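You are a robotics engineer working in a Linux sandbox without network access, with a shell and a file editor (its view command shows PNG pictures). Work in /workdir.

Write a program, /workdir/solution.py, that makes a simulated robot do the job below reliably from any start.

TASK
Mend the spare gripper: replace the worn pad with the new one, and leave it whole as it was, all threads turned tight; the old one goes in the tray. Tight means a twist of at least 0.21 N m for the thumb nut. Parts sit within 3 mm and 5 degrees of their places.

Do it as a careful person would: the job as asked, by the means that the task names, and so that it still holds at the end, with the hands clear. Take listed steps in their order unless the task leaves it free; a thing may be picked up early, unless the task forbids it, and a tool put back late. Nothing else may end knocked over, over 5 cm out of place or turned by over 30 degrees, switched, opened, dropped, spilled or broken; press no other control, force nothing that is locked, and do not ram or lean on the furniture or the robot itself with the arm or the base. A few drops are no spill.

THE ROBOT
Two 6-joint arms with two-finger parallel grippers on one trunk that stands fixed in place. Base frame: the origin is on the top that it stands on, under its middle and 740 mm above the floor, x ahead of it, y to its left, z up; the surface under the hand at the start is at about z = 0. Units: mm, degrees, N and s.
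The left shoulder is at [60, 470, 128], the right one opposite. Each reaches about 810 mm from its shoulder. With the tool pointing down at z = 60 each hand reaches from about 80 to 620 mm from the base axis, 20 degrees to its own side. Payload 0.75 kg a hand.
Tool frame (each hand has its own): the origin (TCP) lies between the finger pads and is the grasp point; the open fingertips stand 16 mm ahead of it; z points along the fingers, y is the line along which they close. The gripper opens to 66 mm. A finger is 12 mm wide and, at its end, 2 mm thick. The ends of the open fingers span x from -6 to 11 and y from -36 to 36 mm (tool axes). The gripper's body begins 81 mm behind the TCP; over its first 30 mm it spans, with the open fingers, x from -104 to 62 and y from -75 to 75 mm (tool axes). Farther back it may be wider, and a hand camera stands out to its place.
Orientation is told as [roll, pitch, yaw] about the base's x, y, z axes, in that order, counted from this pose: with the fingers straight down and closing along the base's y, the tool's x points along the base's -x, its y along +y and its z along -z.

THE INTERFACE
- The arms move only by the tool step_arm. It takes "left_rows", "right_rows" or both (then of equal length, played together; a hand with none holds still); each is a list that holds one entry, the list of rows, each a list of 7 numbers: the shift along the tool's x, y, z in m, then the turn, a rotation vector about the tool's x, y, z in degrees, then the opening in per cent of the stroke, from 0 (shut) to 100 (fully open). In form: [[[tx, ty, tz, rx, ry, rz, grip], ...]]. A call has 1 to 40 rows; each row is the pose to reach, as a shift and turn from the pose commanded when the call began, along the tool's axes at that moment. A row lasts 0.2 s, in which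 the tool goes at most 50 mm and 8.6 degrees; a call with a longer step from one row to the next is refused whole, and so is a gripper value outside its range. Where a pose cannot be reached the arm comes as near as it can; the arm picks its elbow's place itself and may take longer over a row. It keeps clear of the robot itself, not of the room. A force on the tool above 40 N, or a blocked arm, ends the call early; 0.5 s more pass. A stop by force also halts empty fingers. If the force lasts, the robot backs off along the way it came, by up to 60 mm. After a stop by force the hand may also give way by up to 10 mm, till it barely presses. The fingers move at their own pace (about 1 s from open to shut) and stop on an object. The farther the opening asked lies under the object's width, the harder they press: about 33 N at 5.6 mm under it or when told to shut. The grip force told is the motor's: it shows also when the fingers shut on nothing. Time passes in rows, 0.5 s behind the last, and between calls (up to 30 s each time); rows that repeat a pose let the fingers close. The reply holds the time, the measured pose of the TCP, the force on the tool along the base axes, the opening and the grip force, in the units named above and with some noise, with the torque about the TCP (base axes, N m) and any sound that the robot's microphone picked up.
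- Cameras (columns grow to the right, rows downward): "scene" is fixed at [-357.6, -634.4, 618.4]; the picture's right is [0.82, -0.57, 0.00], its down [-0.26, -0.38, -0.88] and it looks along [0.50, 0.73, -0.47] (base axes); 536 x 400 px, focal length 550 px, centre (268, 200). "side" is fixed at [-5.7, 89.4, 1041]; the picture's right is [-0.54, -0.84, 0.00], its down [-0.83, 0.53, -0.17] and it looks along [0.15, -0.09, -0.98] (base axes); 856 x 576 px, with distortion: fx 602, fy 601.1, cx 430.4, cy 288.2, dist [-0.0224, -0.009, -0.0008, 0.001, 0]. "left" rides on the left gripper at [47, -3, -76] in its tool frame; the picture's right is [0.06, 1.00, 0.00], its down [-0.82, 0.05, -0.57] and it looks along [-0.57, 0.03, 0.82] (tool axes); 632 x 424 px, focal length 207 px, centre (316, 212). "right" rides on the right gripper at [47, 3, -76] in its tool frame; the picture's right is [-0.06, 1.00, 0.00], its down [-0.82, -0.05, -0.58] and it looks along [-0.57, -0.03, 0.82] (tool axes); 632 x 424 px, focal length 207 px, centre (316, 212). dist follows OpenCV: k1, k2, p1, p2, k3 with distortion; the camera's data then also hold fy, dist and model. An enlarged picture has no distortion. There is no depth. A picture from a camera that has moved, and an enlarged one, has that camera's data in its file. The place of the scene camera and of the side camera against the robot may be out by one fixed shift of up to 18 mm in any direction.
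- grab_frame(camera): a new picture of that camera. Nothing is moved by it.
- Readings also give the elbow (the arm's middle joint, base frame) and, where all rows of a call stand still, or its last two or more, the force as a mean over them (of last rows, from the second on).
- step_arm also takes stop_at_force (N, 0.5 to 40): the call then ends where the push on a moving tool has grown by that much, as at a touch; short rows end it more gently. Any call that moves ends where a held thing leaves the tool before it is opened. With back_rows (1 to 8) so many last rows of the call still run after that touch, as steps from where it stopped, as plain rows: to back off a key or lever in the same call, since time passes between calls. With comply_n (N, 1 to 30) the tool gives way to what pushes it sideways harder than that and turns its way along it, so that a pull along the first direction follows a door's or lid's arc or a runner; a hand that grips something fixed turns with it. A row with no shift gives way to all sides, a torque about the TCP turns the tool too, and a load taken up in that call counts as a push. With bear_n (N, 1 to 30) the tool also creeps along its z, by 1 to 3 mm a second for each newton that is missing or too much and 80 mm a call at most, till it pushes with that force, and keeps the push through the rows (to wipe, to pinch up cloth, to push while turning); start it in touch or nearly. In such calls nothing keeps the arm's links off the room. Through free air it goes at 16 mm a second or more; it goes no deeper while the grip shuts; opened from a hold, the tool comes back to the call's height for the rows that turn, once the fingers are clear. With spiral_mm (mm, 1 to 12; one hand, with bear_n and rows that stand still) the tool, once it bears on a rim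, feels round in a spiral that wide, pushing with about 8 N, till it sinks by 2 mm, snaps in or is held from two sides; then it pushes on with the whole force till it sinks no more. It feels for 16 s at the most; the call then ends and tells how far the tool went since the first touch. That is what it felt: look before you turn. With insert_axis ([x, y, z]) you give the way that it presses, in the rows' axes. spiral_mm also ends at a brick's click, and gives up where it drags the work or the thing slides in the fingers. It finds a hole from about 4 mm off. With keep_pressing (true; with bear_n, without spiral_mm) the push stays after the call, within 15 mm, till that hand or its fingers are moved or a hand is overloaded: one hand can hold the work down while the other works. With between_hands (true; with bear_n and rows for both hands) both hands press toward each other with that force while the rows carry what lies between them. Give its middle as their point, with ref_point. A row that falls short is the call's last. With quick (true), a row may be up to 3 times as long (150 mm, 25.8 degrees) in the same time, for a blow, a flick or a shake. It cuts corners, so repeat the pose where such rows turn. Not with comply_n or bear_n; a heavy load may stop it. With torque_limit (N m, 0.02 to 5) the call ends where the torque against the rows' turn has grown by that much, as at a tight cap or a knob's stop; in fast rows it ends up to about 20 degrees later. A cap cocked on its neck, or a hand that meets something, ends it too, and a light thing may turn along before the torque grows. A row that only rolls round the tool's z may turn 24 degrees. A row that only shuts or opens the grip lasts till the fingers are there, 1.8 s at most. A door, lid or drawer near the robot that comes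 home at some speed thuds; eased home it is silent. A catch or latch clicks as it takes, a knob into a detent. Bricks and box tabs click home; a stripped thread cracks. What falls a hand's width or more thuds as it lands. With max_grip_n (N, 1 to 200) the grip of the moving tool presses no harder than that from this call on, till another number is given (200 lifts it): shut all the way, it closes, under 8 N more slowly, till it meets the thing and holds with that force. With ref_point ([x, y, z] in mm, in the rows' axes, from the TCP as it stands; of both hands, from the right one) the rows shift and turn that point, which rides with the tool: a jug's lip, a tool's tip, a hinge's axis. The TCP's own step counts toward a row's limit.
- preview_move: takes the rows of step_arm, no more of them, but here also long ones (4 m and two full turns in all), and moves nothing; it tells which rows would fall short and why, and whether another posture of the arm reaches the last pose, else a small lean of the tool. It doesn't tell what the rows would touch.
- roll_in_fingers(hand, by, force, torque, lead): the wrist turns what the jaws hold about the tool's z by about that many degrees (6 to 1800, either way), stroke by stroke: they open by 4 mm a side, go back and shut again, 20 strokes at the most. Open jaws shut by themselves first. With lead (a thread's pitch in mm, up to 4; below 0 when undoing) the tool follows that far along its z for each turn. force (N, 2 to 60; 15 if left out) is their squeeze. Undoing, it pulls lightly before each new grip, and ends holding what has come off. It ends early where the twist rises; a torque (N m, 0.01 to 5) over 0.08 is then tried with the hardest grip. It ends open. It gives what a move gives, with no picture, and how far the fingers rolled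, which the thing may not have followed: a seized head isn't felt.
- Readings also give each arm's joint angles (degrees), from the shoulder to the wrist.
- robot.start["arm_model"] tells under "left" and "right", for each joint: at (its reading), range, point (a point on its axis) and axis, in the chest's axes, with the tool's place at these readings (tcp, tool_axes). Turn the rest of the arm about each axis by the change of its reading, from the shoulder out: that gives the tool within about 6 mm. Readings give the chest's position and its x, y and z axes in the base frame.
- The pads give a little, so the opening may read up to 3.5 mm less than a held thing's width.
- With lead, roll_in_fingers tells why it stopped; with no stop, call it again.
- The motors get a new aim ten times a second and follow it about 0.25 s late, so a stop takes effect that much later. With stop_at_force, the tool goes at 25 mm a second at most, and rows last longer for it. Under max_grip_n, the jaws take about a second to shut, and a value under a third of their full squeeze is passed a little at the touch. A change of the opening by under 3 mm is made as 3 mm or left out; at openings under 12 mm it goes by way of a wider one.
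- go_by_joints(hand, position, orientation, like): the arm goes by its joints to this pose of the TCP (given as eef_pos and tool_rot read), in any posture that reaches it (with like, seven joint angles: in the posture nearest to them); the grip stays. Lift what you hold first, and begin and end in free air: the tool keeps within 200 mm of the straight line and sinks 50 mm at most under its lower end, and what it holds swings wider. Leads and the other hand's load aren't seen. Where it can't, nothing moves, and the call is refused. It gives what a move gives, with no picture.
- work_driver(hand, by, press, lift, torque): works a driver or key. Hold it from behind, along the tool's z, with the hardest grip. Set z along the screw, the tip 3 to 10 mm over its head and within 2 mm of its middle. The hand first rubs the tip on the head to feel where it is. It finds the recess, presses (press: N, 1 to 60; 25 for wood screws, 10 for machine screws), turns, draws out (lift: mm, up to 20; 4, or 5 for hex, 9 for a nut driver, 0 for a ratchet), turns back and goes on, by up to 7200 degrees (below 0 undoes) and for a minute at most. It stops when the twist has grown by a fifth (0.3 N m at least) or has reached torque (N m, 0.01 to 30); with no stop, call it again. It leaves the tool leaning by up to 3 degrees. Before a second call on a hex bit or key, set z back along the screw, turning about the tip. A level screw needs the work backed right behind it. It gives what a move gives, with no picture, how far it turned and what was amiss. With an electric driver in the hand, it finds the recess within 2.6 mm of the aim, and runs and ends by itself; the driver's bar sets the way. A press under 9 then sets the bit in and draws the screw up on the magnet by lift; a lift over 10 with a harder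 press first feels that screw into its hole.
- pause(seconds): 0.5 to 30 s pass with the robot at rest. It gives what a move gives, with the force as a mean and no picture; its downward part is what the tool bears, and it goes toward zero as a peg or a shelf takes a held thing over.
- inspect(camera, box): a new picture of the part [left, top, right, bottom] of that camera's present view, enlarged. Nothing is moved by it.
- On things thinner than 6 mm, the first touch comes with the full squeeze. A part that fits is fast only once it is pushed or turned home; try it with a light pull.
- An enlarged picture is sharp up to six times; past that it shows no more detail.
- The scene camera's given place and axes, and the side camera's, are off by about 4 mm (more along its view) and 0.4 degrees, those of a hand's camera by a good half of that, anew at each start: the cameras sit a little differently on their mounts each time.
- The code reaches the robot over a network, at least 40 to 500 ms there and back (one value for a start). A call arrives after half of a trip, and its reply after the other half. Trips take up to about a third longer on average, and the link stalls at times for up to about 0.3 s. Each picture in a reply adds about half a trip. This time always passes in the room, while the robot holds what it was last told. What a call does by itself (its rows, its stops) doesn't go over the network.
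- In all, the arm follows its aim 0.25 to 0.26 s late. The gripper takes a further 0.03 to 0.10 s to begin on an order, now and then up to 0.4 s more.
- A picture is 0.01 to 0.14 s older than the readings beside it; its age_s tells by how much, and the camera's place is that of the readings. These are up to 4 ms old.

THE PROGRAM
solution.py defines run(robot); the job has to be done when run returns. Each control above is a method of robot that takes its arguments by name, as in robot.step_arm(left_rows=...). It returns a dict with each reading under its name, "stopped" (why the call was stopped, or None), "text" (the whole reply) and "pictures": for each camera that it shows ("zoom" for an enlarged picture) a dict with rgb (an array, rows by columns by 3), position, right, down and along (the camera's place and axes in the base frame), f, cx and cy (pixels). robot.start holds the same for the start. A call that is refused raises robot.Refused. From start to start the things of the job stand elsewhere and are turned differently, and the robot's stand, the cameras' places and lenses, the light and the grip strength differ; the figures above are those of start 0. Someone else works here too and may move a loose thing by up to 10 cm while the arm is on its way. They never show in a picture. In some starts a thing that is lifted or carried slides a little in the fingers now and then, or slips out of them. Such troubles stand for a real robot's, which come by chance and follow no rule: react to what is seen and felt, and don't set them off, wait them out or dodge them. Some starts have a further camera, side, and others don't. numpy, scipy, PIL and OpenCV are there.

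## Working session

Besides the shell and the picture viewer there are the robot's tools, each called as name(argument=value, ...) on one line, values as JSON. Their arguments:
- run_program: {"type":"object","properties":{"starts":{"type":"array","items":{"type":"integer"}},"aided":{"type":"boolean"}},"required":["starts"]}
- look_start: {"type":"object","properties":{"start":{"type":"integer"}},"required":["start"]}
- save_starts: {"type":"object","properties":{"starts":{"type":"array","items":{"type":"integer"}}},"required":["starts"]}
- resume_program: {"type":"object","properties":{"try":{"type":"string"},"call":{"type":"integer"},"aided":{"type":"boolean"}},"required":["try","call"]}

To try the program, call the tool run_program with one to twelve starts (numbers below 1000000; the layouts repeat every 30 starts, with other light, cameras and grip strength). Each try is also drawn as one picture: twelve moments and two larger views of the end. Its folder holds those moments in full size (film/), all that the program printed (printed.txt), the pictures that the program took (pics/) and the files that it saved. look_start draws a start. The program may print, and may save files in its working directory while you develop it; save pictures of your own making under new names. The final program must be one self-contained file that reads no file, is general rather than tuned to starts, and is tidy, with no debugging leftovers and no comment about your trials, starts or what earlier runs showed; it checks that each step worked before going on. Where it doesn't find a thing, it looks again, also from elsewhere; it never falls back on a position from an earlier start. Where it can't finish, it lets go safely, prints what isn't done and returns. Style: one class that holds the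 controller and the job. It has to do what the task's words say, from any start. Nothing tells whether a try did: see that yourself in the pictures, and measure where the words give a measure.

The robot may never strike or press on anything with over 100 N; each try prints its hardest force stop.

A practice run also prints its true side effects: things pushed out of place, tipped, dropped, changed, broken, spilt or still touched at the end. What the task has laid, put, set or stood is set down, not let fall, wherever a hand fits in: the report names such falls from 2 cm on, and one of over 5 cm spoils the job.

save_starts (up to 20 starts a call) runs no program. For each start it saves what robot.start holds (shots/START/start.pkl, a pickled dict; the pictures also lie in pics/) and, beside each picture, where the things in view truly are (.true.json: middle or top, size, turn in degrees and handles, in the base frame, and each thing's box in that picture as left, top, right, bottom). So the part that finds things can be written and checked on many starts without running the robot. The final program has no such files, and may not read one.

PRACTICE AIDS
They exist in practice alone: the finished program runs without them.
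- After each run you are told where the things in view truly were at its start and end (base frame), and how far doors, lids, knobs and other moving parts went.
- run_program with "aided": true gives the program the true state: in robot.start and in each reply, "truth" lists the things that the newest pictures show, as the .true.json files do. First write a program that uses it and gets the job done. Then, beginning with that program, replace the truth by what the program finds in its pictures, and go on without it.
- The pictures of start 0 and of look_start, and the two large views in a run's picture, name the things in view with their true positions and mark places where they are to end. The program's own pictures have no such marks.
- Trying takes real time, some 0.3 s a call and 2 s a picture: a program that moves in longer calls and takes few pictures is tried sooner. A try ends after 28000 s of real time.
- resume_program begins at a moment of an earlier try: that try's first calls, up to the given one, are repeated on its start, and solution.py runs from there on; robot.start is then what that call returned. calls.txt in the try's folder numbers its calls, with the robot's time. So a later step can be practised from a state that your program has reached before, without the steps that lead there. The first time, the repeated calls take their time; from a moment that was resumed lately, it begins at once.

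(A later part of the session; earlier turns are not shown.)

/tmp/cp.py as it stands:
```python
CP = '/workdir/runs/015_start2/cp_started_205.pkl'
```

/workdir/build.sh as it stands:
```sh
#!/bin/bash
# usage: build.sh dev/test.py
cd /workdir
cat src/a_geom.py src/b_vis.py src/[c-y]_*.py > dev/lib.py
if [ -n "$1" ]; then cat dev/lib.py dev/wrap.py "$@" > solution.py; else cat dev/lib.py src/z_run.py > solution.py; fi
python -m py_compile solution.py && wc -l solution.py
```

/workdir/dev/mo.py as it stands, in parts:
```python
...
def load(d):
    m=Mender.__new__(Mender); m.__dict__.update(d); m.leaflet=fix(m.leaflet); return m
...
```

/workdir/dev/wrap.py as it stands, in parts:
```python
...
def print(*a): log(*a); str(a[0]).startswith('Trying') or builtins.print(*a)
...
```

```bash
cd /workdir && cat src/f_job.py src/z_run.py
```

```text
    # ------------------------------------------------------------ handling

    def grip(self, hand, name, T, hold):
        """From above it, grip the part that was just seen at T."""
        goal = T @ hold
        self.opening[hand] = self.widest(name, goal, *finger_gap(name, hold) + np.array([16, 12, 8]))
        self.move(hand, goal @ pose((0, 0, (inv(goal) @ self.tool(hand))[2, 3] + 2)), 10)
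        if self.follow(hand, self.way_to(hand, goal, 5), stop_at_force=15)[0]:
            if np.linalg.norm(gap(goal, self.tool(hand))[:3]) > 3:
                raise Trouble(f"the fingers met something on their way to the {name}")
        else:
            self.settle(hand, goal, side=0.9)
        self.close_on(hand, name, finger_gap(name, hold))
        self.carry(hand, name, T)

    def pick_up(self, hand):
        """Lift the gripped part clear of where it was; it may slide in the fingers on the way."""
        (name, in_hand), start = self.held[hand], self.tool(hand)
        for _ in range(3):
            short = 40 + (start @ in_hand - self.tool(hand) @ self.held[hand][1])[2, 3]
            if short > 7 and self.follow(hand, self.way_up(hand, short), stop_at_force=25)[0]:
                self.set_fingers(hand, 0)
                self.follow(hand, self.way_to(hand, start, 5), stop_at_force=15)
                self.release(hand)
                raise Trouble(f"the {name} is stuck")
            if short <= 7 or not self.sight_held(hand):
                return

    def close_on(self, hand, name, width):
        if not width - 4.5 < self.set_fingers(hand, 0) < width + 2:
            raise Trouble(f"the fingers did not close on the {name}")

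    def carry(self, hand, name, T):
        """Count the part that was gripped at T as held; the fingers have centred it and set it square."""
        in_hand = inv(self.tool(hand)) @ T
        across, grip = in_hand[1, :3], apply(in_hand, PARTS[name]["grip"])
        across = across * ((1, 1, 0) if name == "nut" else np.abs(across) > 0.7)
        turn = np.degrees(np.cross(in_hand[:3, :3] @ across, (0, 1, 0)))
        in_hand = twist(np.r_[0, -grip[1], 0, turn], grip) @ in_hand
        self.held[hand], self.sure = (name, in_hand), True
        self.loose.pop(name, None)
        self.on_rig = [other for other in self.on_rig if other != name]

    def way_up(self, hand, height):
        """The path straight up, or back along the fingers where the robot's own body is in the way."""
        T, row = self.tool(hand), [float(-height / 1000 * k) for k in self.down(hand)] + [0, 0, 0, 100]
        if tilt_of(T) < 170 and "body" in self.call("preview_move", **{hand + "_rows": [[row]]})["text"]:
            return self.way_to(hand, T @ pose((0, 0, -height)), 6)
        over = self.aloft(hand, T, T[2, 3] + height)
        return self.way_to(hand, raised(T, height) if over is None else over, 6)

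    def lift(self, hand, height):
        self.run_free(hand, self.way_up(hand, height))

    def release(self, hand):
        name, in_hand = self.held.pop(hand)
        self.set_fingers(hand, finger_gap(name, inv(in_hand)) + 14)

    def hover(self, hand, T, height):
        """Carry the held part to above a pose."""
        goal = T @ inv(self.held[hand][1])
        over = self.aloft(hand, goal, goal[2, 3] + height)
        self.travel(hand, raised(goal, height) if over is None else over)

    def set_down(self, hand, T):
        """From above it, set the held part down at a pose."""
        name, sure = self.held[hand][0], self.sight_held(hand)
        goal = T @ inv(self.held[hand][1])
        self.move(hand, raised(goal, 12 if sure else 35), 12)
        self.lower(hand, goal, 3.5)
        if sure and self.tool(hand)[2, 3] > goal[2, 3] + 8:
            raise Trouble(f"something is in the way of the {name}")
        if sure and (tilt_of(T) < 1 or name == "worn pad"):
            self.loose[name] = T
        self.release(hand)
        self.lift(hand, 50)

    def park(self, hand, T=None):
        """Set the held part down on the table, at T if that is still bare."""
        name, in_hand = self.held[hand]
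        as_held = (self.tool(hand) @ in_hand)[:3, :3]
        for _ in range(3):
            for _, rest, turn in self.stances(name, inv(in_hand))[:6] + [(0, as_held, as_held)]:
                T = self.placing(hand, name, inv(in_hand), rest, turn) if T is None else T
            if T is None:
                break
            self.hover(hand, T, 65)
            self.review(self.with_load(self.look(hand)))
            if clearance(apply(T @ inv(in_hand), self.bulk(hand)), self.obstacles()) > 3:
                return self.set_down(hand, T)
            T = None
        raise Trouble(f"there is no room on the table for the {name}")

    def fetch(self, name):
        """Go to a loose part and, if it is still there, pick it up or bring it into a better position for that."""
        if name == "nut" and self.on_stud(self.loose[name]):
            self.rise = np.clip(self.loose.pop(name)[2, 3] - PARTS[name]["seat"][2], 0, THREAD)
            self.on_rig.append(name)
            return self.undo_nut(self.main)
        _, hand, hold, _ = self.next_move(name)
        stand = self.loose[name] @ hold @ pose((0, 0, -STANDOFF))
        self.opening[hand] = self.widest(name, stand, STROKE, 56, 46, 36, 24)
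        with self.attempt(hand, self.loose[name] @ hold):
            self.travel(hand, stand)
        if not self.sight(hand, name):
            return
        T, (gripped, chosen, hold, place) = self.loose[name], self.next_move(name)
        if chosen != hand or self.off_stand(hand, T @ hold) > 25:
            return
        if not gripped:
            return self.drag(hand, name, T @ hold, place @ hold)
        with self.attempt(hand, T @ hold):
            self.grip(hand, name, T, hold)
        self.pick_up(hand)
        if place is not None:
            self.park(hand, place)

    def drag(self, hand, name, start, end):
        """Press the shut fingers on a part, and draw it along."""
        del self.loose[name]
        self.vain.append((hand, start))
        self.set_fingers(hand, 0)
        self.move(hand, start @ pose((0, 0, -12)), 8)
        self.lower(hand, start, 4)
        end = at_height(end, self.tool(hand)[2, 3])
        self.follow(hand, self.way_to(hand, end, 5), bear_n=5, insert_axis=self.down(hand))
        self.lift(hand, 45)

    def on_stud(self, T):
        x, y, z = apply(inv(self.rig) @ T, (0, 0, 0)) - PARTS["nut"]["seat"]
        return np.hypot(x, y) < 4 and abs(z) < THREAD + 4 and tilt_of(T) < 10 and "keeper" in self.on_rig

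    def search(self, name):
        """Look for a thing, first round the hand that moved last, then over the spare gripper and the whole table."""
        here, jaw, tried = self.tool(self.active)[:3, 3], apply(self.rig, JAW_MIDDLE), []
        near = [(hand, place + (0, -40 * side, 0), 90 * side, 230) for side in (1, -1)
                for hand, place in ((self.active, here), (self.main, jaw))]
        far = [(hand, T[:3, 3], yaw_of(T), T[2, 3])
               for pair in zip(*OUTLOOKS.values()) for hand, T in zip(HANDS, pair)]
        for hand, *outlook in near + far:
            if hand not in self.held:
                self.opening[hand] = STROKE
            if not self.go_to(hand, self.over(hand, *outlook)):
                continue
            view = self.with_load(self.look(hand))
            if name == "tray" and self.note(name, [view]):
                return
            for place, _ in self.traces(view, name, 0.5) if name != "tray" else ():
                if all(np.linalg.norm(place - other) > 35 for other in tried):
                    tried.append(place)
                    if self.locate(hand, name, place):
                        return
        raise Trouble(f"the {name} was not found")

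    def go_to(self, hand, goal):
        """Bring the hand to a pose, if there is one and a way to it; tells whether that worked."""
        path = None if goal is None else self.route(hand, goal)
        return path is not None and not (len(path) > 1 and self.follow(hand, path)[0])

    def go_home(self, hand):
        self.travel(hand, OUTLOOKS[hand][0])

    def visit_rig(self, hand, place):
        """Bring the tool to a pose in the spare gripper's frame; returns that frame as seen from there, and the view."""
        self.travel(hand, self.rig @ place)
        rig, views = self.sight_rig(hand)
        self.gauge_joints(views[-1], rig)
        view = self.posed(views[-1])
        return view["tool"] @ inv(views[-1]["tool"]) @ rig, view

    # ------------------------------------------------------------ the nut

    def wind(self, hand, angle):
        """Roll the wrist to an angle from the middle of its range."""
        self.roll(hand, angle - self.aim[hand][5] * self.roll_sign(hand))

    def nut_pose(self, rig):
        return raised(rig @ pose(PARTS["nut"]["seat"]), self.rise)

    def reach_nut(self, hand):
        """Put the open fingers round the nut on its stud; returns the spare gripper's frame."""
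        hold = self.nut_pose(np.eye(4)) @ grasp("nut")
        self.opening[hand] = 44
        rig, _ = self.visit_rig(hand, raised(hold, 25))
        self.move(hand, rig @ hold, 5)
        return rig

    def grip_nut(self, hand, rig, angle):
        """Grip the nut on its stud afresh, with the wrist at an angle."""
        self.set_fingers(hand, 42)
        self.wind(hand, angle)
        self.settle(hand, self.nut_pose(rig) @ grasp("nut", yaw_of(inv(rig) @ self.tool(hand))), side=1.5)
        self.close_on(hand, "nut", 30)

    def turn_nut(self, hand, by, step, **options):
        """Turn the gripped nut, clockwise for more than 0; returns why the turn was stopped, or None."""
        before = self.angles(hand)[5]
        stopped = self.roll(hand, by, step, **options)
        turns = (self.angles(hand)[5] - before) * self.roll_sign(hand) / 360
        self.rise = min(self.rise - turns * PITCH, THREAD)
        return stopped

    def comes_free(self, hand):
        """Pull lightly on what is gripped, and tell whether it follows."""
        aim, T = self.aim[hand], self.tool(hand)
        self.follow(hand, self.way_to(hand, raised(T, 4), 4))
        if self.bearing(hand) > -5 and self.tool(hand)[2, 3] > T[2, 3] + 1:
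            return True
        self.play(hand, [aim])
        return False

    def undo_nut(self, hand):
        self.visit_rig(hand, downward((-20, 20, 200), 50))
        rig = self.reach_nut(hand)
        for _ in range(14):
            self.grip_nut(hand, rig, SWEEP / 2)
            in_hand = inv(self.tool(hand)) @ self.nut_pose(rig)
            self.turn_nut(hand, -SWEEP, 24)
            if self.rise > THREAD - 2 and self.comes_free(hand):
                self.carry(hand, "nut", self.tool(hand) @ in_hand)
                return self.lift(hand, 30)
        raise Trouble("the nut does not come off")

    def start_nut(self, hand):
        """Set the held nut on the stud, and turn it until the thread holds it."""
        self.travel(hand, self.rig @ downward((0, 0, 150), 90))
        self.wind(hand, -SWEEP / 2)
        in_hand = self.held[hand][1]
        self.held[hand] = "nut", in_hand @ level((0, 0, 0), -yaw_of(inv(self.rig) @ self.tool(hand) @ in_hand))
        goal = self.line_up(hand)
        self.sink(hand, goal[2, 3] + THREAD - 4, 6)
        if self.tool(hand)[2, 3] < goal[2, 3] + THREAD - 4:
            raise Trouble("the nut has missed the stud")
        self.rise = THREAD
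        if self.turn_nut(hand, SWEEP, 12, torque_limit=0.15) or self.comes_free(hand):
            self.wind(hand, -SWEEP / 2)
            raise Trouble("the nut has not taken the thread")
        self.release(hand)
        self.on_rig.append("nut")
        self.lift(hand, 25)

    def tighten_nut(self, hand):
        rig, drags, jams = self.reach_nut(hand), [], 0
        for _ in range(12):
            self.grip_nut(hand, rig, -SWEEP / 2)
            if not self.turn_nut(hand, SWEEP, 12, torque_limit=0.12):
                drags.append(self.now[hand + "_moment"][2])
            elif self.rise > 2.5:
                jams += 1
            elif self.twist_home(hand, rig, np.clip(np.median(drags or [0]), 0.08, 0.2) + TWIST):
                self.set_fingers(hand, 44)
                self.lift(hand, 30)
                self.rise = 0.0
                self.check_seat(hand, "nut")
                self.tight = True
                return
            self.rise = max(self.rise, 0)
            if jams > 2:
                break
        self.on_rig.remove("nut")
        raise Trouble("the nut does not run down and get tight")

    def twist_home(self, hand, rig, wanted):
        """Turn the nut on in small steps, and tell whether it has taken the wanted twist."""
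        self.grip_nut(hand, rig, -SWEEP / 4)
        twists = [0.0, 0.0]
        for _ in range(16):
            self.turn_nut(hand, 2.5, 2.5)
            twists.append(self.now[hand + "_moment"][2])
            if np.mean(twists[-2:]) > wanted:
                return True
        return np.median(twists[-5:]) > wanted - 0.07

    # ------------------------------------------------------------ the other steps

    def survey(self):
        """Look the table over, and gauge the cameras and arms on the way."""
        views = []
        for hand in HANDS:
            self.go_home(hand)
        for hand in ("right", "left"):
            for k, outlook in enumerate(OUTLOOKS[hand]):
                sighted = any(sighting[0] == hand for sighting in self.sightings)
                if k > 2 and sighted and hand in self.gauged:
                    break
                self.travel(hand, outlook)
                if hand not in self.gauged:
                    self.gauge_camera(hand)
                views.append(self.look(hand))
                rig = self.find_rig(views[-1]) if hand in self.gauged else None
                if rig is not None:
                    self.gauge_joints(views[-1], rig)
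        if len({sighting[0] for sighting in self.sightings}) < 2:
            raise Trouble("the spare gripper was not found")
        self.main = self.nearest(self.rig[:3, 3])
        views = [self.posed(view) for view in views]
        self.leaflet = self.find_leaflet(views)
        self.free = np.any([on_ground(view, colour_mask(view, "table"), GROUND) for view in views], axis=0)
        for name in ("tray", "new pad"):
            self.note(name, views)

    def take_off(self, name):
        """Lift the keeper or a pad off the jaw."""
        seat = pose(PARTS[name]["seat"])
        grips = [(hand, hold) for hand, hold in self.grips(name, self.rig @ seat, 0.5) if abs(hold[0, 1]) > 0.9]
        if not grips:
            raise Trouble(f"the {name} is out of reach")
        hand, hold = min(grips, key=lambda grip: (not self.suits(grip[0], name, grip[1]), grip[0] != self.main))
        self.opening[hand] = finger_gap(name, hold) + 16
        rig, _ = self.visit_rig(hand, seat @ hold @ pose((0, 0, -37)))
        self.grip(hand, name, rig @ seat, hold)
        self.pick_up(hand)

    def sight_tray(self, hand):
        """Look at the tray from above."""
        for _ in range(3):
            if "tray" not in self.loose:
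                self.search("tray")
            before = self.loose["tray"][:3, 3]
            if not self.go_to(hand, self.over(hand, before - (0, 10, 0), 90, 190)):
                break
            if self.sight(hand, "tray") and np.linalg.norm(self.loose["tray"][:3, 3] - before) < 45:
                return
        raise Trouble("the tray is not to be seen")

    def discard(self, hand):
        """Set the held worn pad down in the tray."""
        T = None
        if "tray" not in self.loose or self.suits(hand, "worn pad", inv(self.held[hand][1])):
            self.sight_tray(hand)
            T = self.tray_place(hand, inv(self.held[hand][1]))
        if T is None:
            return self.park(hand)
        self.hover(hand, T, 60)
        self.set_down(hand, T)
        self.check_tray(hand)

    def in_tray(self, place):
        return "tray" in self.loose and (np.abs(apply(inv(self.loose["tray"]), place)) < (56, 46, 45)).all()

    def binned(self):
        return "worn pad" in self.loose and self.in_tray(middle_of("worn pad", self.loose["worn pad"]))

    def check_tray(self, hand):
        """Look whether the worn pad is in the tray."""
        self.opening[hand] = STROKE
        self.sight_tray(hand)
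        if not any(self.in_tray(place) for place, _ in self.traces(self.look(hand), "worn pad", 0.5)):
            self.loose.pop("worn pad", None)
            raise Trouble("the worn pad does not show in the tray")

    def line_up(self, hand):
        """Bring the held part just above its place on the jaw; returns the tool's pose with the part at its seat."""
        name, in_hand = self.held[hand]
        part, seat = PARTS[name], pose(PARTS[name]["seat"])
        rig, _ = self.visit_rig(hand, raised(seat, part["entry"] + 12) @ inv(in_hand))
        if not self.sight_held(hand) or not self.suits(hand, name, inv(self.held[hand][1])):
            raise Trouble(f"the {name} has slid in the fingers")
        in_hand = self.held[hand][1]
        goal = rig @ seat @ inv(in_hand)
        self.move(hand, raised(goal, part["entry"] + 4), 4)
        self.settle(hand, raised(goal, part["entry"] + 4), apply(in_hand, part["nose"]), side=0.45, height=2)
        return goal

    def put_on(self, hand):
        """Slide the held pad or keeper down to its seat."""
        name = self.held[hand][0]
        goal = self.line_up(hand)
        inside = goal[2, 3] + PARTS[name]["entry"] - 4
        self.sink(hand, inside, 8)
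        if self.tool(hand)[2, 3] > inside + 1:
            self.send(hand, np.zeros((5, 6)), self.aim[hand], bear_n=8, spiral_mm=3, insert_axis=self.down(hand))
        if self.tool(hand)[2, 3] < inside + 2:
            self.lower(hand, goal, 7)
        if self.tool(hand)[2, 3] > goal[2, 3] + 5:
            raise Trouble(f"the {name} does not go down to its seat")
        self.release(hand)
        self.on_rig.append(name)
        self.lift(hand, 40)
        self.check_seat(hand, name)

    def check_seat(self, hand, name):
        """Look whether the part that was put on last is at its seat; if not, it has to be found anew."""
        for hand, place in ((hand, inv(self.rig) @ self.tool(hand)), (self.main, downward((10, 30, 160), 90))):
            rig, view = self.visit_rig(hand, place)
            if self.at_seat(view, rig, name):
                return
        self.on_rig.remove(name)
        raise Trouble(f"the {name} is not at its seat")

    # ------------------------------------------------------------ the job

    def step(self):
        """Do what the state of the work asks for next; returns whether the job is done."""
        stripped = "worn pad" not in self.on_rig
        missing = [name for name in ("new pad", "keeper", "nut") if name not in self.on_rig]
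        lost = [name for name in reversed(PARTS) if name not in self.on_rig and name not in self.loose]
        in_way = [name for name, T in self.loose.items() if middle_of(name, T)[2] > 50
                  or name not in ("tray", "worn pad") and self.in_tray(middle_of(name, T))]
        if self.free is None:
            self.survey()
        elif self.held:
            (hand, (name, in_hand)), = self.held.items()
            if name == "worn pad":
                self.discard(hand)
            elif not (stripped and name == missing[0] and self.sure and self.suits(hand, name, inv(in_hand))):
                self.park(hand)
            elif name == "nut":
                self.start_nut(hand)
            else:
                self.put_on(hand)
        elif lost:
            self.search(lost[0])
        elif in_way:
            self.fetch(max(in_way, key=lambda name: middle_of(name, self.loose[name])[2]))
        elif not stripped:
            self.undo_nut(self.main) if "nut" in self.on_rig else self.take_off(self.on_rig[-1])
        elif not self.binned():
            self.fetch("worn pad")
        elif missing:
            self.fetch(missing[0])
        elif not self.tight:
            self.tighten_nut(self.main)
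        else:
            self.check_tray(self.nearest(self.loose["tray"][:3, 3]))
            return True
        return False

    def recover(self):
        """After a step has failed: find out whether the hand still holds its part, and get it clear."""
        hand = self.active
        if hand in self.held:
            self.set_fingers(hand, 0)
        elif self.opening[hand] < STROKE:
            self.set_fingers(hand, min(max(self.now[hand + "_opening"] + 12, self.opening[hand]), STROKE))
        if self.tool(hand)[2, 3] < 180:
            self.lift(hand, 45)

    def work(self):
        troubles, upset = [], False
        for _ in range(150):
            try:
                if upset:
                    upset = False
                    self.recover()
                if self.step():
                    return
            except Trouble as trouble:
                troubles, upset = troubles + [str(trouble)], True
                if len(troubles) > 30 or troubles[-8:].count(troubles[-1]) == 8 and "slipped" not in troubles[-1]:
                    raise
                print(f"Trying again: {trouble}.")
        raise Trouble("too many steps were needed")

    def let_go(self, hand):
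        """Set down what the hand still holds: on a bare spot, or else on whatever is under it."""
        with suppress(Trouble):
            self.recover()
            if hand in self.held:
                self.park(hand)
        if hand in self.held:
            self.lower(hand, at_height(self.tool(hand), 20), 3.5)
            self.release(hand)
            self.lift(hand, 50)

    def undone(self):
        return (["the worn pad is not in the tray"] * (not self.binned())
                + [f"the {name} is not on the jaw" for name in ("new pad", "keeper", "nut") if name not in self.on_rig]
                + ["the nut has not been tightened"] * (not self.tight))

    def run(self):
        try:
            self.work()
            print("The new pad is in, the nut is tight and the worn pad is in the tray.")
        except Trouble as trouble:
            with suppress(Trouble):
                self.let_go(next(iter(self.held), self.active))
            print(f"Stopped, because {trouble}. Not done: {'; '.join(self.undone()) or 'the last check'}.")
        for hand in HANDS:
            with suppress(Trouble):
                self.go_home(hand)


def run(robot):
    Mender(robot).run()
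```

```bash
cd /workdir && ls runs/026_start31 | head -60; grep -n -i "tray" runs/026_start31/log.txt | head -40; cat dev/wrap.py; cat dev/full.py; cat dev/ed.py; cat res.sh
```

```text
calls.txt
cp_s01_0.pkl
cp_s02_17.pkl
cp_s03_71.pkl
cp_s04_74.pkl
cp_s05_85.pkl
cp_s06_93.pkl
cp_s07_103.pkl
cp_s08_111.pkl
cp_s09_139.pkl
cp_s10_184.pkl
cp_s11_193.pkl
cp_s12_225.pkl
cp_s13_228.pkl
cp_s14_239.pkl
cp_s15_249.pkl
cp_s16_281.pkl
cp_s17_291.pkl
cp_s18_319.pkl
cp_s19_377.pkl
cp_t03_72.pkl
cp_t08_138.pkl
film
film.png
fit001.jpg
fit002.jpg
fit003.jpg
fit004.jpg
fit005.jpg
fit006.jpg
fit007.jpg
fit008.jpg
fit009.jpg
fit010.jpg
fit011.jpg
fit012.jpg
fit013.jpg
fit014.jpg
fit015.jpg
fit016.jpg
fit017.jpg
fit018.jpg
fit019.jpg
fit020.jpg
fit021.jpg
fit022.jpg
fit023.jpg
fit024.jpg
fit025.jpg
fit026.jpg
fit027.jpg
fit028.jpg
fit029.jpg
fit030.jpg
fit031.jpg
fit032.jpg
fit033.jpg
fit034.jpg
fit035.jpg
fit036.jpg
19:  note tray [ 286.58 -288.68    0.  ] yaw 90.0 tilt 0.0
22:STEP ['worn pad', 'keeper', 'nut'] held {} loose {'tray': [287.0, -289.0, 0.0], 'new pad': [161.0, 44.0, 0.0]} binned False
49:STEP ['worn pad', 'keeper'] held {'right': 'nut'} loose {'tray': [287.0, -289.0, 0.0], 'new pad': [161.0, 44.0, 0.0]} binned False
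54:STEP ['worn pad', 'keeper'] held {} loose {'tray': [287.0, -289.0, 0.0], 'new pad': [161.0, 44.0, 0.0]} binned False
60:STEP ['worn pad', 'keeper'] held {} loose {'tray': [287.0, -289.0, 0.0], 'new pad': [161.0, 44.0, 0.0], 'nut': [203.0, -185.0, 1.0]} binned False
70:STEP ['worn pad'] held {'right': 'keeper'} loose {'tray': [287.0, -289.0, 0.0], 'new pad': [161.0, 44.0, 0.0], 'nut': [203.0, -185.0, 1.0]} binned False
78:STEP ['worn pad'] held {} loose {'tray': [287.0, -289.0, 0.0], 'new pad': [161.0, 44.0, 0.0], 'nut': [203.0, -185.0, 1.0], 'keeper': [134.0, -220.0, 0.0]} binned False
94:STEP [] held {'right': 'worn pad'} loose {'tray': [287.0, -289.0, 0.0], 'new pad': [161.0, 44.0, 0.0], 'nut': [203.0, -185.0, 1.0], 'keeper': [134.0, -220.0, 0.0]} binned False
97:  sight right tray None
98:  note tray [ 287.04 -282.63    0.  ] yaw 90.0 tilt 0.0
101:  sight right tray None
102:  note tray [ 286.62 -294.07    0.  ] yaw 90.0 tilt 0.0
105:  sight right tray None
106:TROUBLE 138 the tray is not to be seen
108:Trying again: the tray is not to be seen.
111:  note tray [ 287.1  -282.91    0.  ] yaw 90.0 tilt 0.0
114:  sight right tray None
115:  note tray [ 286.86 -294.12    0.  ] yaw 90.0 tilt 0.0
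118:  sight right tray None
119:  note tray [ 287.23 -282.88    0.  ] yaw 90.0 tilt 0.0
122:  sight right tray (array([ 284.72, -296.26,   -1.66]), 'yaw 91.7 tilt 0.0')
123:     truth tray [287.0, -290.0, 15.0] -88.0 0 mine-true [-2.28 -6.26 -1.66] yaw 89.7 tilt 0.0
132:  sight right tray (array([ 285.74, -289.  ,    3.47]), 'yaw 91.7 tilt 0.1')
133:     truth tray [287.0, -290.0, 15.0] -88.0 0 mine-true [-1.26  1.04  3.47] yaw 89.7 tilt 0.1
135:STEP [] held {} loose {'new pad': [161.0, 44.0, 0.0], 'nut': [203.0, -185.0, 1.0], 'keeper': [134.0, -220.0, 0.0], 'worn pad': [283.0, -296.0, 2.0], 'tray': [286.0, -289.0, 3.0]} binned True
159:STEP [] held {'right': 'new pad'} loose {'nut': [203.0, -185.0, 1.0], 'keeper': [134.0, -220.0, 0.0], 'worn pad': [283.0, -296.0, 2.0], 'tray': [286.0, -289.0, 3.0]} binned True
176:STEP ['new pad'] held {} loose {'nut': [203.0, -185.0, 1.0], 'keeper': [134.0, -220.0, 0.0], 'worn pad': [283.0, -296.0, 2.0], 'tray': [286.0, -289.0, 3.0]} binned True
183:STEP ['new pad'] held {} loose {'nut': [203.0, -185.0, 1.0], 'worn pad': [283.0, -296.0, 2.0], 'tray': [286.0, -289.0, 3.0]} binned True
189:STEP ['new pad'] held {} loose {'nut': [203.0, -185.0, 1.0], 'worn pad': [283.0, -296.0, 2.0], 'tray': [286.0, -289.0, 3.0], 'keeper': [77.0, -261.0, -1.0]} binned True
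206:STEP ['new pad'] held {'right': 'keeper'} loose {'nut': [203.0, -185.0, 1.0], 'worn pad': [283.0, -296.0, 2.0], 'tray': [286.0, -289.0, 3.0]} binned True
224:STEP ['new pad', 'keeper'] held {} loose {'nut': [203.0, -185.0, 1.0], 'worn pad': [283.0, -296.0, 2.0], 'tray': [286.0, -289.0, 3.0]} binned True
250:STEP ['new pad', 'keeper'] held {'right': 'nut'} loose {'worn pad': [283.0, -296.0, 2.0], 'tray': [286.0, -289.0, 3.0]} binned True
263:STEP ['new pad', 'keeper', 'nut'] held {} loose {'worn pad': [283.0, -296.0, 2.0], 'tray': [286.0, -289.0, 3.0]} binned True
301:STEP ['new pad', 'keeper', 'nut'] held {} loose {'worn pad': [283.0, -296.0, 2.0], 'tray': [286.0, -289.0, 3.0]} binned True
304:  sight right tray (array([ 285.53, -288.72,    3.02]), 'yaw 91.6 tilt 0.0')
305:     truth tray [287.0, -290.0, 15.0] -88.0 0 mine-true [-1.47  1.28  3.02] yaw 89.6 tilt 0.0
306:The new pad is in, the nut is tight and the worn pad is in the tray.


# ================================================================ development wrapper
import builtins, pickle, time
np.set_printoptions(precision=2, suppress=True, linewidth=170)
T0 = time.time()
_LOG = open('log.txt', 'w')
def log(*a): builtins.print(*a, file=_LOG, flush=True)
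def print(*a): log(*a); str(a[0]).startswith('Trying') or builtins.print(*a)
class TooLong(Exception): pass
class Dev(Mender):
    def __init__(self, robot):
        self.rec = []; self.npic = 0; self.ncall = 0
        super().__init__(robot)
    def call(self, control, **arguments):
        r = super().call(control, **arguments)
        self.ncall += 1
        if self.ncall > 900: log('FAILED too long'); raise TooLong
        self.rec.append((control, arguments, {k: v for k, v in r.items() if k != 'pictures'}))
        return r
    def show(self, hand, tag=''):
        r = self.now
        T = self.tool(hand)
        log(tag, 'c', self.ncall, 't', r['time'], 'tool', T[:3, 3], 'yaw %.1f' % yaw_of(T), 'lag', self.aim[hand] - self.angles(hand), 'F', r[hand + '_wrist_force'], r[hand + '_moment'], 'g', r[hand + '_opening'], r[hand + '_finger_force'], r['stopped'])
    def truth(self, name, pick=min):
        return pick([t for t in self.now['truth'] if t['name'] == name], key=lambda t: t['centre'][1])
    def checkpoint(self, name):
        d = {k: v for k, v in self.__dict__.items() if k not in ('robot', 'rec')}
        pickle.dump(d, open('cp_%s_%d.pkl' % (name, self.ncall), 'wb')); log('=== checkpoint', name, self.ncall, 't', self.now['time'], 'real %.0f' % (time.time() - T0))
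    @classmethod
    def restore(cls, robot, path):
        m = cls.__new__(cls); m.__dict__.update(pickle.load(open(path, 'rb'))); m.robot = robot; m.rec = []; m.now.update(robot.start); return m
    def settle(self, hand, goal, point=TIP, **kw):
        n = self.ncall; super().settle(hand, goal, point, **kw)
        log('  settle', self.ncall - n, gap(goal @ pose(point), self.tool(hand) @ pose(point)))
    def lower(self, hand, goal, force, *a, **kw):
        n = self.ncall; r = super().lower(hand, goal, force, *a, **kw)
        log('  lower', self.ncall - n, gap(goal, self.tool(hand)), 'F', self.now[hand + '_wrist_force'], self.now['stopped']); return r
    def sink(self, hand, floor, force):
        n = self.ncall; T = self.tool(hand); super().sink(hand, floor, force)
        log('  sink', self.ncall - n, gap(self.tool(hand) @ pose(TIP), T @ pose(TIP)), 'over floor %.1f' % (self.tool(hand)[2, 3] - floor), 'F', self.now[hand + '_wrist_force'])
    def sight(self, hand, name):
        ok = super().sight(hand, name); T = self.loose.get(name); log('  sight', hand, name, None if T is None else (T[:3, 3], 'yaw %.1f tilt %.1f' % (yaw_of(T), tilt_of(T))))
        if T is not None: self.tr(name, T)
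        return ok
    def refine(self, views, name, guess, lean):
        s, T = super().refine(views, name, guess, lean); QUIET or log('  fit refine %.2f' % s); self.scores.append(round(s, 2)); return s, T
    scores = []
    def locate(self, hand, name, place):
        self.scores = []; t = time.process_time(); ok = super().locate(hand, name, place); T = self.loose.get(name)
        log('  locate', name, place, None if T is None else (middle_of(name, T), 'yaw %.1f tilt %.1f' % (yaw_of(T), tilt_of(T))), len(self.scores) // 2, [float(s) for s in sorted(self.scores[1::2])[::-1][:4]], 'cpu %.0f' % (time.process_time() - t), 'fit', NF[0])
        self.tr(name, T if ok else pose(place)); return ok
    def make_out(self, name, views, masks, close):
        d = {k: v for k, v in self.__dict__.items() if k not in ('robot', 'rec', 'lens')}; d['now'] = {k: v for k, v in self.now.items() if k != 'pictures'}
        global QUIET; QUIET = True
        try: s, T = super().make_out(name, views, masks, close)
        finally: QUIET = False
        pickle.dump((d, name, views, masks, close, s, T), open('mo_%d.pkl' % self.ncall, 'wb'))
        fit(close, PARTS[name]['shape'], T, TABLE + self.obstacles(name), [1e-3] * 6, (0, 0, 0), 2); log('  make_out %.2f' % s)
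        return s, T
    def note(self, name, views):
        r = super().note(name, views)
        if r: T = self.loose[name]; log('  note', name, T[:3, 3], 'yaw %.1f tilt %.1f' % (yaw_of(T), tilt_of(T)))
        return r
    def next_move(self, name):
        t = time.process_time(); gr, h, g, p = r = super().next_move(name); log('  next_grip', name, h, 'GRIP' if gr else 'DRAG', '%.0fs' % (time.process_time() - t), 'yaw %.0f tilt %.0f' % (yaw_of(g), 180 - tilt_of(g)), None if p is None else (p[:3, 3], 'tilt %.0f' % tilt_of(p))); return r
    def at_seat(self, view, rig, name):
        e = super().at_seat(view, rig, name); log('  at_seat', name, e); return e
    def turn_nut(self, hand, by, step, **kw):
        r = super().turn_nut(hand, by, step, **kw); log('  turn', by, 'rise %.2f' % self.rise, 'F', self.now[hand + '_wrist_force'], 'M', self.now[hand + '_moment'][2], 'g', self.now[hand + '_opening'], self.now[hand + '_finger_force']); return r
    def comes_free(self, hand):
        r = super().comes_free(hand); log('  free?', r, [x[2].get(hand + '_wrist_force') for x in self.rec[-2:]]); return r
    def step(self):
        self.nstep = getattr(self, 'nstep', 0) + 1
        self.checkpoint('s%02d' % self.nstep); log('STEP', self.on_rig, 'held', {h: n for h, (n, _) in self.held.items()}, 'loose', {n: T[:3, 3].round().tolist() for n, T in self.loose.items()}, 'binned', self.binned())
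        try: return super().step()
        except Trouble as e: log('TROUBLE', self.ncall, e); self.checkpoint('t%02d' % self.nstep); raise
    def sight_held(self, hand):
        ok = super().sight_held(hand); n, T = self.held[hand]
        log('  held', ok, n, apply(inv(T), TIP), 'tool z in part', T[2, :3], 'open', self.now[hand + '_opening']); self.tr(n, self.tool(hand) @ T); return ok
    def tr(self, n, T):
        if not self.now.get('truth'): return
        c = apply(T, {'nut': (0, 0, 9), 'keeper': (0, 6, 5), 'tray': (0, 0, 15)}.get(n, (0, -6.5, 26)))
        L = [t for t in self.now['truth'] if t['name'] == {'nut': 'thumb nut', 'keeper': 'pad keeper'}.get(n, n) and 'centre' in t]
        if L:
            t = min(L, key=lambda t: np.linalg.norm(t['centre'] - c))
            log('     truth', n, t['centre'], t['yaw'], t['tilt'], 'mine-true', c - t['centre'], 'yaw %.1f tilt %.1f' % ((yaw_of(T) - 90 - t['yaw'] + 180) % 360 - 180, tilt_of(T)))
    def gauge_joints(self, view, rig):
        super().gauge_joints(view, rig); log('  zero', view['hand'], self.zero[view['hand']], 'rig', self.rig[:2, 3], '%.2f' % yaw_of(self.rig))
    chaos = 0
    def carry(self, hand, name, T):
        super().carry(hand, name, T); self.left_to_go = None
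        if self.chaos and self.rng.random() < 0.6:
            self.left_to_go = self.rng.uniform(25, 110) if self.rng.random() < 0.85 else self.rng.uniform(110, 250)
    def send(self, hand, rows, aim, **kw):
        if self.chaos and hand in self.held and self.left_to_go is not None and 'bear_n' not in kw:
            P = np.vstack([np.zeros(3), np.array(rows)[:, :3] * 1000]); d = np.cumsum(np.linalg.norm(np.diff(P, axis=0), axis=1))
            if d[-1] > self.left_to_go:
                k = int(np.argmax(d > self.left_to_go)); self.chaos -= 1; self.left_to_go = None; name = self.held.pop(hand)[0]
                R = [list(map(float, r)) for r in rows] + [list(map(float, rows[-1]))] * 3; g = 100 * (self.now[hand + '_opening'] + 8) / 66
                self.call('step_arm', **{hand + '_rows': [[r + [0 if i < k else g] for i, r in enumerate(R[:k + 3][:40])]]})
                self.call('step_arm', **{hand + '_rows': [[[0, 0, 0, 0, 0, 0, 0]] * 2]})
                last = R[:k + 3][:40][-1]; T = self.forward(hand, self.aim[hand])[0] @ pose(np.multiply(last[:3], 1000), last[3:])
                self.aim[hand] = self.solve(hand, T, self.angles(hand)); self.active = hand
                log('DROP', name, self.tool(hand)[:3, 3]); raise Trouble(f'the {name} has slipped (let fall)')
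            self.left_to_go -= d[-1]
        r = super().send(hand, rows, aim, **kw)
        if r: log('  STOP', self.ncall, r, self.now[hand + '_wrist_force'])
        tail = self.now['text'].split('chest axes')[-1].split('\n', 1)[1:]
        if tail and tail[0].strip() and tail[0].strip() != r: log('  TEXT', self.ncall, tail[0].strip()[:300])
        return r
    def save(self):
        pickle.dump(self.rec, open('rec.pkl', 'wb'))


_rw = right_way
def right_way(views, name, T):
    r = _rw(views, name, T)
    if 'twin' in PARTS[name] and not QUIET:
        twin = T @ twist(np.r_[0, 0, 0, PARTS[name]["twin"]], np.array(PARTS[name]["middle"]))
        log('  holes', name, '%.2f %.2f' % tuple(sum(holes_shown(v, name, a) for v in views) for a in (T, twin)), 'tilt %.0f' % tilt_of(T), 'FLIP' if r is not T else '')
    return r
_fit = fit
NF = [0]; QUIET = False
def fit(views, solids, guess, others, spread, centre, reach, slack=0.0):
    T, share = _fit(views, solids, guess, others, spread, centre, reach, slack)
    if QUIET: return T, share
    NF[0] += 1
    ims = []
    for v in views:
        im = np.ascontiguousarray(np.clip((v['rgb'][:, :, ::-1] / 255.) ** 0.75 * 280, 0, 255).astype(np.uint8))
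        for TT, col in ((guess, (0, 0, 255)), (T, (0, 255, 0))):
            P, n, st = outline(v, moved(solids, TT), others)
            for u in project(v, P) if len(P) else []: cv2.circle(im, (int((u[0] - .5) * 8), int((u[1] - .5) * 8)), 4, col, -1, cv2.LINE_AA, 3)
        cv2.putText(im, '%d %.2f' % (NF[0], share), (4, 16), 0, .5, (0, 255, 255))
        ims.append(cv2.resize(im, (632, 424)) if im.shape[:2] != (424, 632) else im)
    cv2.imwrite('fit%03d.jpg' % NF[0], np.hstack(ims), [1, 88])
    c = pose(centre)
    log('  fit', NF[0], 'share %.2f' % share, 'moved', gap(T @ c, guess @ c), 'at', T[:3, 3], 'yaw %.1f tilt %.1f' % (yaw_of(T), tilt_of(T)))
    return T, share
def run(robot):
    m = Dev(robot)
    try: m.run()
    except TooLong: print('Stopped: too long')
    finally: m.save()
def _p(f): return '/workdir/' + (f if '.' in f else 'src/%s.py' % f)
def sub(f,a,b):
    f=_p(f); s=open(f).read(); assert s.count(a)==1,(f,a,s.count(a)); open(f,'w').write(s.replace(a,b))
def cut(f,a,b,new):
    """replace from the start of a up to (not including) b"""
    f=_p(f); s=open(f).read(); assert s.count(a)==1,(f,a,s.count(a)); i=s.index(a); j=s.index(b,i+1) if b else len(s); open(f,'w').write(s[:i]+new+s[j:])
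#!/bin/bash
# usage: res.sh run checkpoint-glob test.py  -> builds with CP set, prints call number
f=$(ls /workdir/runs/$1/cp_$2*.pkl | tail -1); echo "CP = '$f'" > /tmp/cp.py; shift; shift; /workdir/build.sh /tmp/cp.py "$@"; echo $f
```

```bash
cd /workdir && sed -n 94,135p runs/026_start31/log.txt | cut -c1-220; python - <<'E'
import cv2, numpy as np
d='runs/026_start31/'
ims=[cv2.imread(d+'fit%03d.jpg'%k) for k in (33,34,35,36)]
ims=[cv2.resize(i,(632,424)) for i in ims]
cv2.imwrite('/tmp/a.png',np.vstack([np.hstack(ims[:2]),np.hstack(ims[2:])]))
E
```

```text
STEP [] held {'right': 'worn pad'} loose {'tray': [287.0, -289.0, 0.0], 'new pad': [161.0, 44.0, 0.0], 'nut': [203.0, -185.0, 1.0], 'keeper': [134.0, -220.0, 0.0]} binned False
  fit 33 share 0.55 moved [-0.5  -0.01  3.51 -0.01 -0.    1.63] at [ 285.89 -295.45   18.51] yaw 1.6 tilt 0.0
  fit refine 0.47
  sight right tray None
  note tray [ 287.04 -282.63    0.  ] yaw 90.0 tilt 0.0
  fit 34 share 0.58 moved [-0.46 -0.01  3.49 -0.01 -0.    1.71] at [ 285.93 -296.41   18.49] yaw 1.7 tilt 0.0
  fit refine 0.50
  sight right tray None
  note tray [ 286.62 -294.07    0.  ] yaw 90.0 tilt 0.0
  fit 35 share 0.55 moved [-0.84 -0.02  3.44 -0.   -0.    1.69] at [ 286.04 -294.97   18.44] yaw 1.7 tilt 0.0
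  fit refine 0.47
  sight right tray None
TROUBLE 138 the tray is not to be seen
=== checkpoint t08 138 t 270.6 real 437
Trying again: the tray is not to be seen.
=== checkpoint s09 139 t 272.0 real 438
STEP [] held {'right': 'worn pad'} loose {'new pad': [161.0, 44.0, 0.0], 'nut': [203.0, -185.0, 1.0], 'keeper': [134.0, -220.0, 0.0]} binned False
  note tray [ 287.1  -282.91    0.  ] yaw 90.0 tilt 0.0
  fit 36 share 0.57 moved [-0.35 -0.01  3.57 -0.   -0.    1.64] at [ 285.89 -296.29   18.57] yaw 1.6 tilt 0.0
  fit refine 0.49
  sight right tray None
  note tray [ 286.86 -294.12    0.  ] yaw 90.0 tilt 0.0
  fit 37 share 0.56 moved [-0.76 -0.02  3.2  -0.01 -0.    1.69] at [ 286.3  -296.01   18.2 ] yaw 1.7 tilt 0.0
  fit refine 0.49
  sight right tray None
  note tray [ 287.23 -282.88    0.  ] yaw 90.0 tilt 0.0
  fit 38 share 0.57 moved [-1.57 -0.05 -1.66 -0.01  0.    1.71] at [ 284.72 -296.26   13.34] yaw 1.7 tilt 0.0
  fit refine 0.49
  sight right tray (array([ 284.72, -296.26,   -1.66]), 'yaw 91.7 tilt 0.0')
     truth tray [287.0, -290.0, 15.0] -88.0 0 mine-true [-2.28 -6.26 -1.66] yaw 89.7 tilt 0.0
  fit 39 share 0.65 moved [ 0.33  0.   -2.07 -0.31  1.11 -0.21] at [ 280.64 -296.09   59.37] yaw 91.7 tilt 1.3
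  fit 40 share 0.98 moved [ 0.13  0.04 -1.53  0.    1.67 -0.25] at [ 280.14 -295.88   55.93] yaw 91.7 tilt 1.9
  held True worn pad [-0.05 -0.26 36.68] tool z in part [-0.   -0.03 -1.  ] open 38.9
     truth worn pad [289.0, -296.0, 82.0] 1.0 2 mine-true [-1.51  0.12 -0.3 ] yaw 0.7 tilt 1.9
  sink 0 [0. 0. 0. 0. 0. 0.] over floor 11.8 F [0.0, 0.5, 4.0]
  lower 1 [ 0.82 -0.54 -1.76 -0.13 -0.18  0.26] F [0.0, 0.5, 4.0] None
  fit 41 share 0.97 moved [-0.59 -0.2   3.47 -0.12 -0.    1.68] at [ 285.74 -288.96   18.47] yaw 1.7 tilt 0.1
  fit refine 0.96
  sight right tray (array([ 285.74, -289.  ,    3.47]), 'yaw 91.7 tilt 0.1')
     truth tray [287.0, -290.0, 15.0] -88.0 0 mine-true [-1.26  1.04  3.47] yaw 89.7 tilt 0.1
=== checkpoint s10 184 t 366.3 real 610
STEP [] held {} loose {'new pad': [161.0, 44.0, 0.0], 'nut': [203.0, -185.0, 1.0], 'keeper': [134.0, -220.0, 0.0], 'worn pad': [283.0, -296.0, 2.0], 'tray': [286.0, -289.0, 3.0]} binned True
```

View /tmp/a.png

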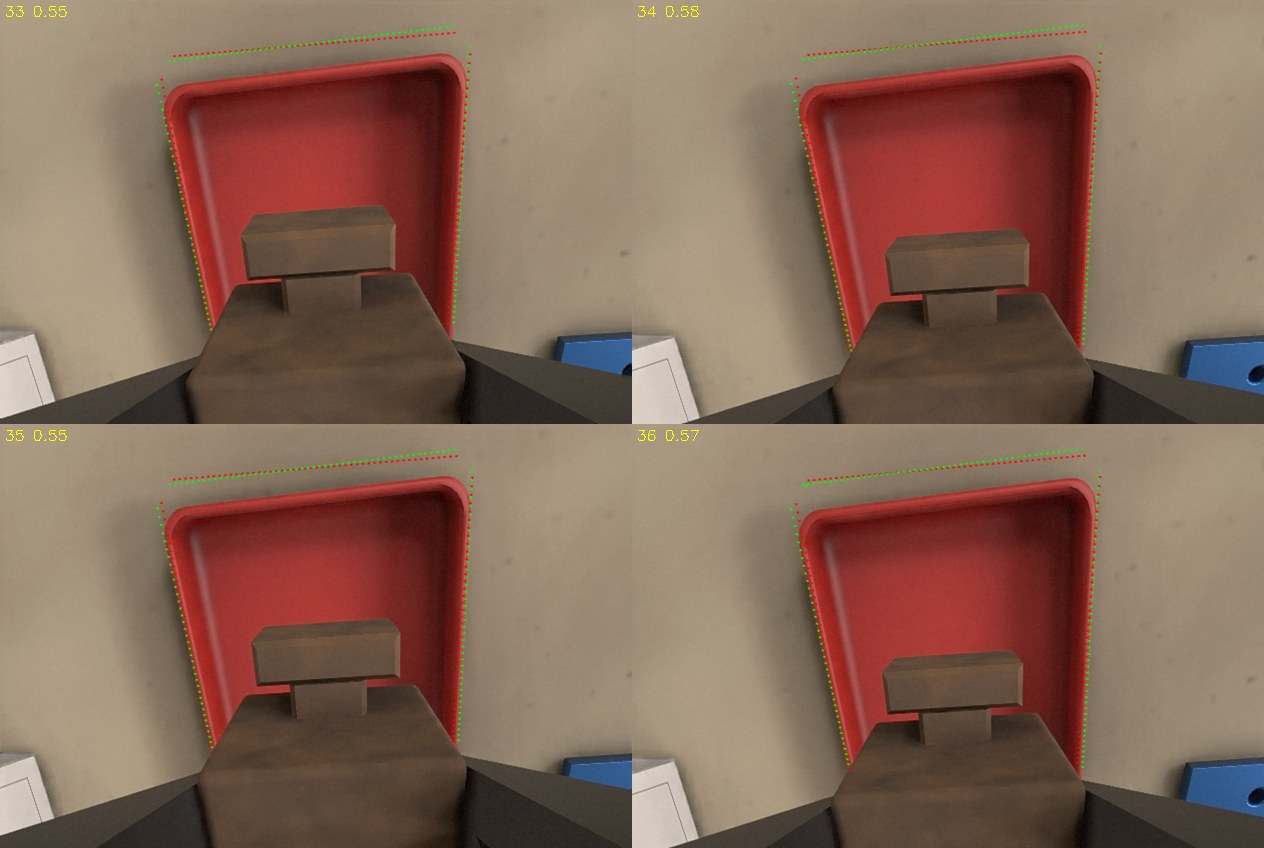

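```bash
cd /workdir && grep -h -B3 "truth tray" runs/02[56]_start*/log.txt | grep -E "truth tray|share" | cut -c1-150 | paste - - | awk '{print $4, $(NF-8), $(NF-7), $(NF-6), $(NF-5), $(NF-4), $(NF-3), $(NF-2)}' | head -90; python - <<'E'
import json,glob
f=sorted(glob.glob('/workdir/shots/0/pics/*.true.json'))[0]
for t in json.load(open(f)) if isinstance(json.load(open(f)),list) else json.load(open(f)).get('things',[]):
    if 'tray' in t['name']: print(t)
E
grep -n "tray" runs/026_start38/log.txt | grep -v STEP | head -50 | cut -c1-160
```

```text
0.80 0 mine-true [-0.72 -8.13 -1.31] yaw 89.9
0.97 0 mine-true [0. 2.2 3.82] yaw 89.8
0.86 0 mine-true [1.24 3.76 1.29] yaw 89.9
0.93 0 mine-true [-0.84 -0.25 -1.75] yaw 90.1
0.82 0 mine-true [0.52 2.47 0.65] yaw 90.0
0.83 0 mine-true [1.43 1.82 0.91] yaw 90.0
0.99 0 mine-true [-0.66 -0.86 3.73] yaw 90.3
0.99 0 mine-true [-0.81 -0.87 3.35] yaw 90.3
0.99 0 mine-true [-0.53 1.26 4.03] yaw 90.2
0.72 mine-true [ 2.73 -16.65 0.29] yaw 90.5
0.97 mine-true [ 4.38 -3.73 3.04] yaw 90.4
0.98 mine-true [ 4.35 -3.9 2.55] yaw 90.3
0.98 0 mine-true [-6.3 -2.03 3.26] yaw 88.9
0.98 0 mine-true [-6.37 -2.08 3.81] yaw 89.0
0.98 mine-true [-5.97 -1.07 3.9 ] yaw 89.1
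0.96 mine-true [ 5.17 -1.99 2.75] yaw 89.6
0.83 mine-true [ 5.04 -1.63 1.59] yaw 89.9
0.82 0 mine-true [5.56 1.24 2.46] yaw 89.7
0.51 0 mine-true [-1.59 -4.24 -0.06] yaw 87.2
0.97 0 mine-true [-1.88 2.64 4.13] yaw 89.2
0.98 0 mine-true [-2.31 1.54 -2.19] yaw 89.3
0.71 mine-true [ 3.61 -19.99 0.47] yaw 89.9
0.85 mine-true [ 4.54 -1.35 0.26] yaw 89.6
0.88 mine-true [ 4.46 -0.4 0.81] yaw 89.5
0.96 0 mine-true [0.18 1.56 3.53] yaw 89.9
0.96 0 mine-true [-0.02 1.55 3.93] yaw 89.8
0.97 0 mine-true [0.21 1.56 3.63] yaw 89.8
0.57 0 mine-true [-2.28 -6.26 -1.66] yaw 89.7
0.97 0 mine-true [-1.26 1.04 3.47] yaw 89.7
0.97 0 mine-true [-1.47 1.28 3.02] yaw 89.6
0.98 mine-true [ 3.24 1.1 -3.35] yaw 90.6
0.81 0 mine-true [4.03 2.02 2.04] yaw 90.4
0.97 0 mine-true [4.55 1.55 1.62] yaw 90.3
0.93 0 mine-true [-1.3 -0.41 2.13] yaw 89.7
0.95 0 mine-true [-0.82 -1.21 1.83] yaw 89.8
0.95 0 mine-true [-1.9 -1.55 1.75] yaw 89.6
0.98 mine-true [-9.19 -3.12 -2.3 ] yaw 90.2
0.81 0 mine-true [-7.64 -2.75 2.92] yaw 90.2
0.97 0 mine-true [-6.7 -0.83 3.62] yaw 90.0
0.97 0 mine-true [2.92 3.58 3.26] yaw 89.8
0.97 0 mine-true [2.66 3.23 3.38] yaw 89.7
0.97 0 mine-true [3.23 2.8 3.45] yaw 89.7
0.84 0 mine-true [-0.94 2.61 0.64] yaw 89.1
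0.70 0 mine-true [0.1 2.43 2.95] yaw 89.1
0.70 0 mine-true [1.65 3.54 2.01] yaw 88.7
0.97 0 mine-true [8.01 4.15 4.55] yaw 90.5
0.96 0 mine-true [7.95 4.32 4.21] yaw 90.5
0.97 0 mine-true [9.03 4.01 4.09] yaw 89.9
0.95 mine-true [ 2.16 -2.67 -0.72] yaw 89.1
0.97 mine-true [ 3.98 -3.09 4.83] yaw 89.2
0.74 0 mine-true [4.38 1.71 4.15] yaw 89.3
0.94 [ 4.02 -2.42 -0.9 ] yaw 90.1
0.71 mine-true [ 3.56 -2.65 -0.64] yaw 90.1
0.72 mine-true [ 4.19 -3.59 -0.87] yaw 90.3
0.97 mine-true [ 8.34 -4.17 -1.68] yaw 90.0
0.96 mine-true [ 8.17 -3.43 3.48] yaw 90.0
0.95 0 mine-true [5.65 2.12 5.76] yaw 90.5
0.98 0 mine-true [9.45 0.66 3.23] yaw 90.9
0.97 0 mine-true [8.73 0.63 1.69] yaw 91.0
0.97 0 mine-true [9.35 1.45 3.21] yaw 90.9
{'name': 'scrap tray', 'top': [264.0, -232.0, 4.0], 'size': [124.0, 104.0], 'yaw': -67.0}
{'name': 'tray', 'centre': [264.0, -232.0, 15.0], 'size': [130.0, 110.0, 30.0], 'yaw': -67.0, 'tilt': 0, 'foot_top_z': [0.0, 30.0], 'box': [0, 32, 52, 121]}
17:  note tray [  68.19 -268.     -0.  ] yaw 75.0 tilt 0.0
97:  sight right tray None
98:  note tray [  71.12 -276.9     0.  ] yaw 75.0 tilt 0.0
101:  sight right tray None
102:  note tray [  71.12 -276.93    0.  ] yaw 75.0 tilt 0.0
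105:  sight right tray None
106:TROUBLE 150 the tray is not to be seen
108:Trying again: the tray is not to be seen.
111:  note tray [  70.84 -277.48    0.  ] yaw 75.0 tilt 0.0
114:  sight right tray None
115:  note tray [  71.23 -278.7     0.  ] yaw 75.0 tilt 0.0
118:  sight right tray (array([  58.17, -267.65,   -0.72]), 'yaw 77.1 tilt 0.1')
119:     truth tray [56.0, -265.0, 15.0] -102.0 0 mine-true [ 2.16 -2.67 -0.72] yaw 89.1 tilt 0.1
127:  sight right tray (array([  59.97, -268.1 ,    4.83]), 'yaw 77.2 tilt 0.0')
128:     truth tray [56.0, -265.0, 15.0] -102.0 0 mine-true [ 3.98 -3.09  4.83] yaw 89.2 tilt 0.0
281:  sight right tray None
282:  note tray [  60.17 -261.8     0.  ] yaw 75.0 tilt 0.0
285:  sight right tray None
286:  note tray [  60.16 -261.74    0.  ] yaw 75.0 tilt 0.0
289:  sight right tray None
290:TROUBLE 372 the tray is not to be seen
292:Trying again: the tray is not to be seen.
295:  note tray [  60.28 -261.86    0.  ] yaw 75.0 tilt 0.0
300:  sight right tray None
301:  note tray [  60.39 -262.      0.  ] yaw 75.0 tilt 0.0
304:  sight right tray None
305:  note tray [  60.58 -262.34    0.  ] yaw 75.0 tilt 0.0
308:  sight right tray None
309:TROUBLE 387 the tray is not to be seen
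311:Trying again: the tray is not to be seen.
314:  note tray [  60.52 -261.99    0.  ] yaw 75.0 tilt 0.0
319:  sight right tray None
320:  note tray [  60.29 -262.39    0.  ] yaw 75.0 tilt 0.0
323:  sight right tray None
324:  note tray [  60.28 -261.47    0.  ] yaw 75.0 tilt 0.0
327:  sight right tray None
328:TROUBLE 402 the tray is not to be seen
330:Trying again: the tray is not to be seen.
333:  note tray [  60.89 -262.3     0.  ] yaw 75.0 tilt 0.0
338:  sight right tray None
339:  note tray [  60.67 -261.84    0.  ] yaw 75.0 tilt 0.0
342:  sight right tray None
343:  note tray [  60.41 -261.86    0.  ] yaw 75.0 tilt 0.0
346:  sight right tray None
347:TROUBLE 417 the tray is not to be seen
349:Trying again: the tray is not to be seen.
352:  note tray [  60.13 -261.97    0.  ] yaw 75.0 tilt 0.0
357:  sight right tray None
358:  note tray [  60.24 -262.04    0.  ] yaw 75.0 tilt 0.0
361:  sight right tray None
```

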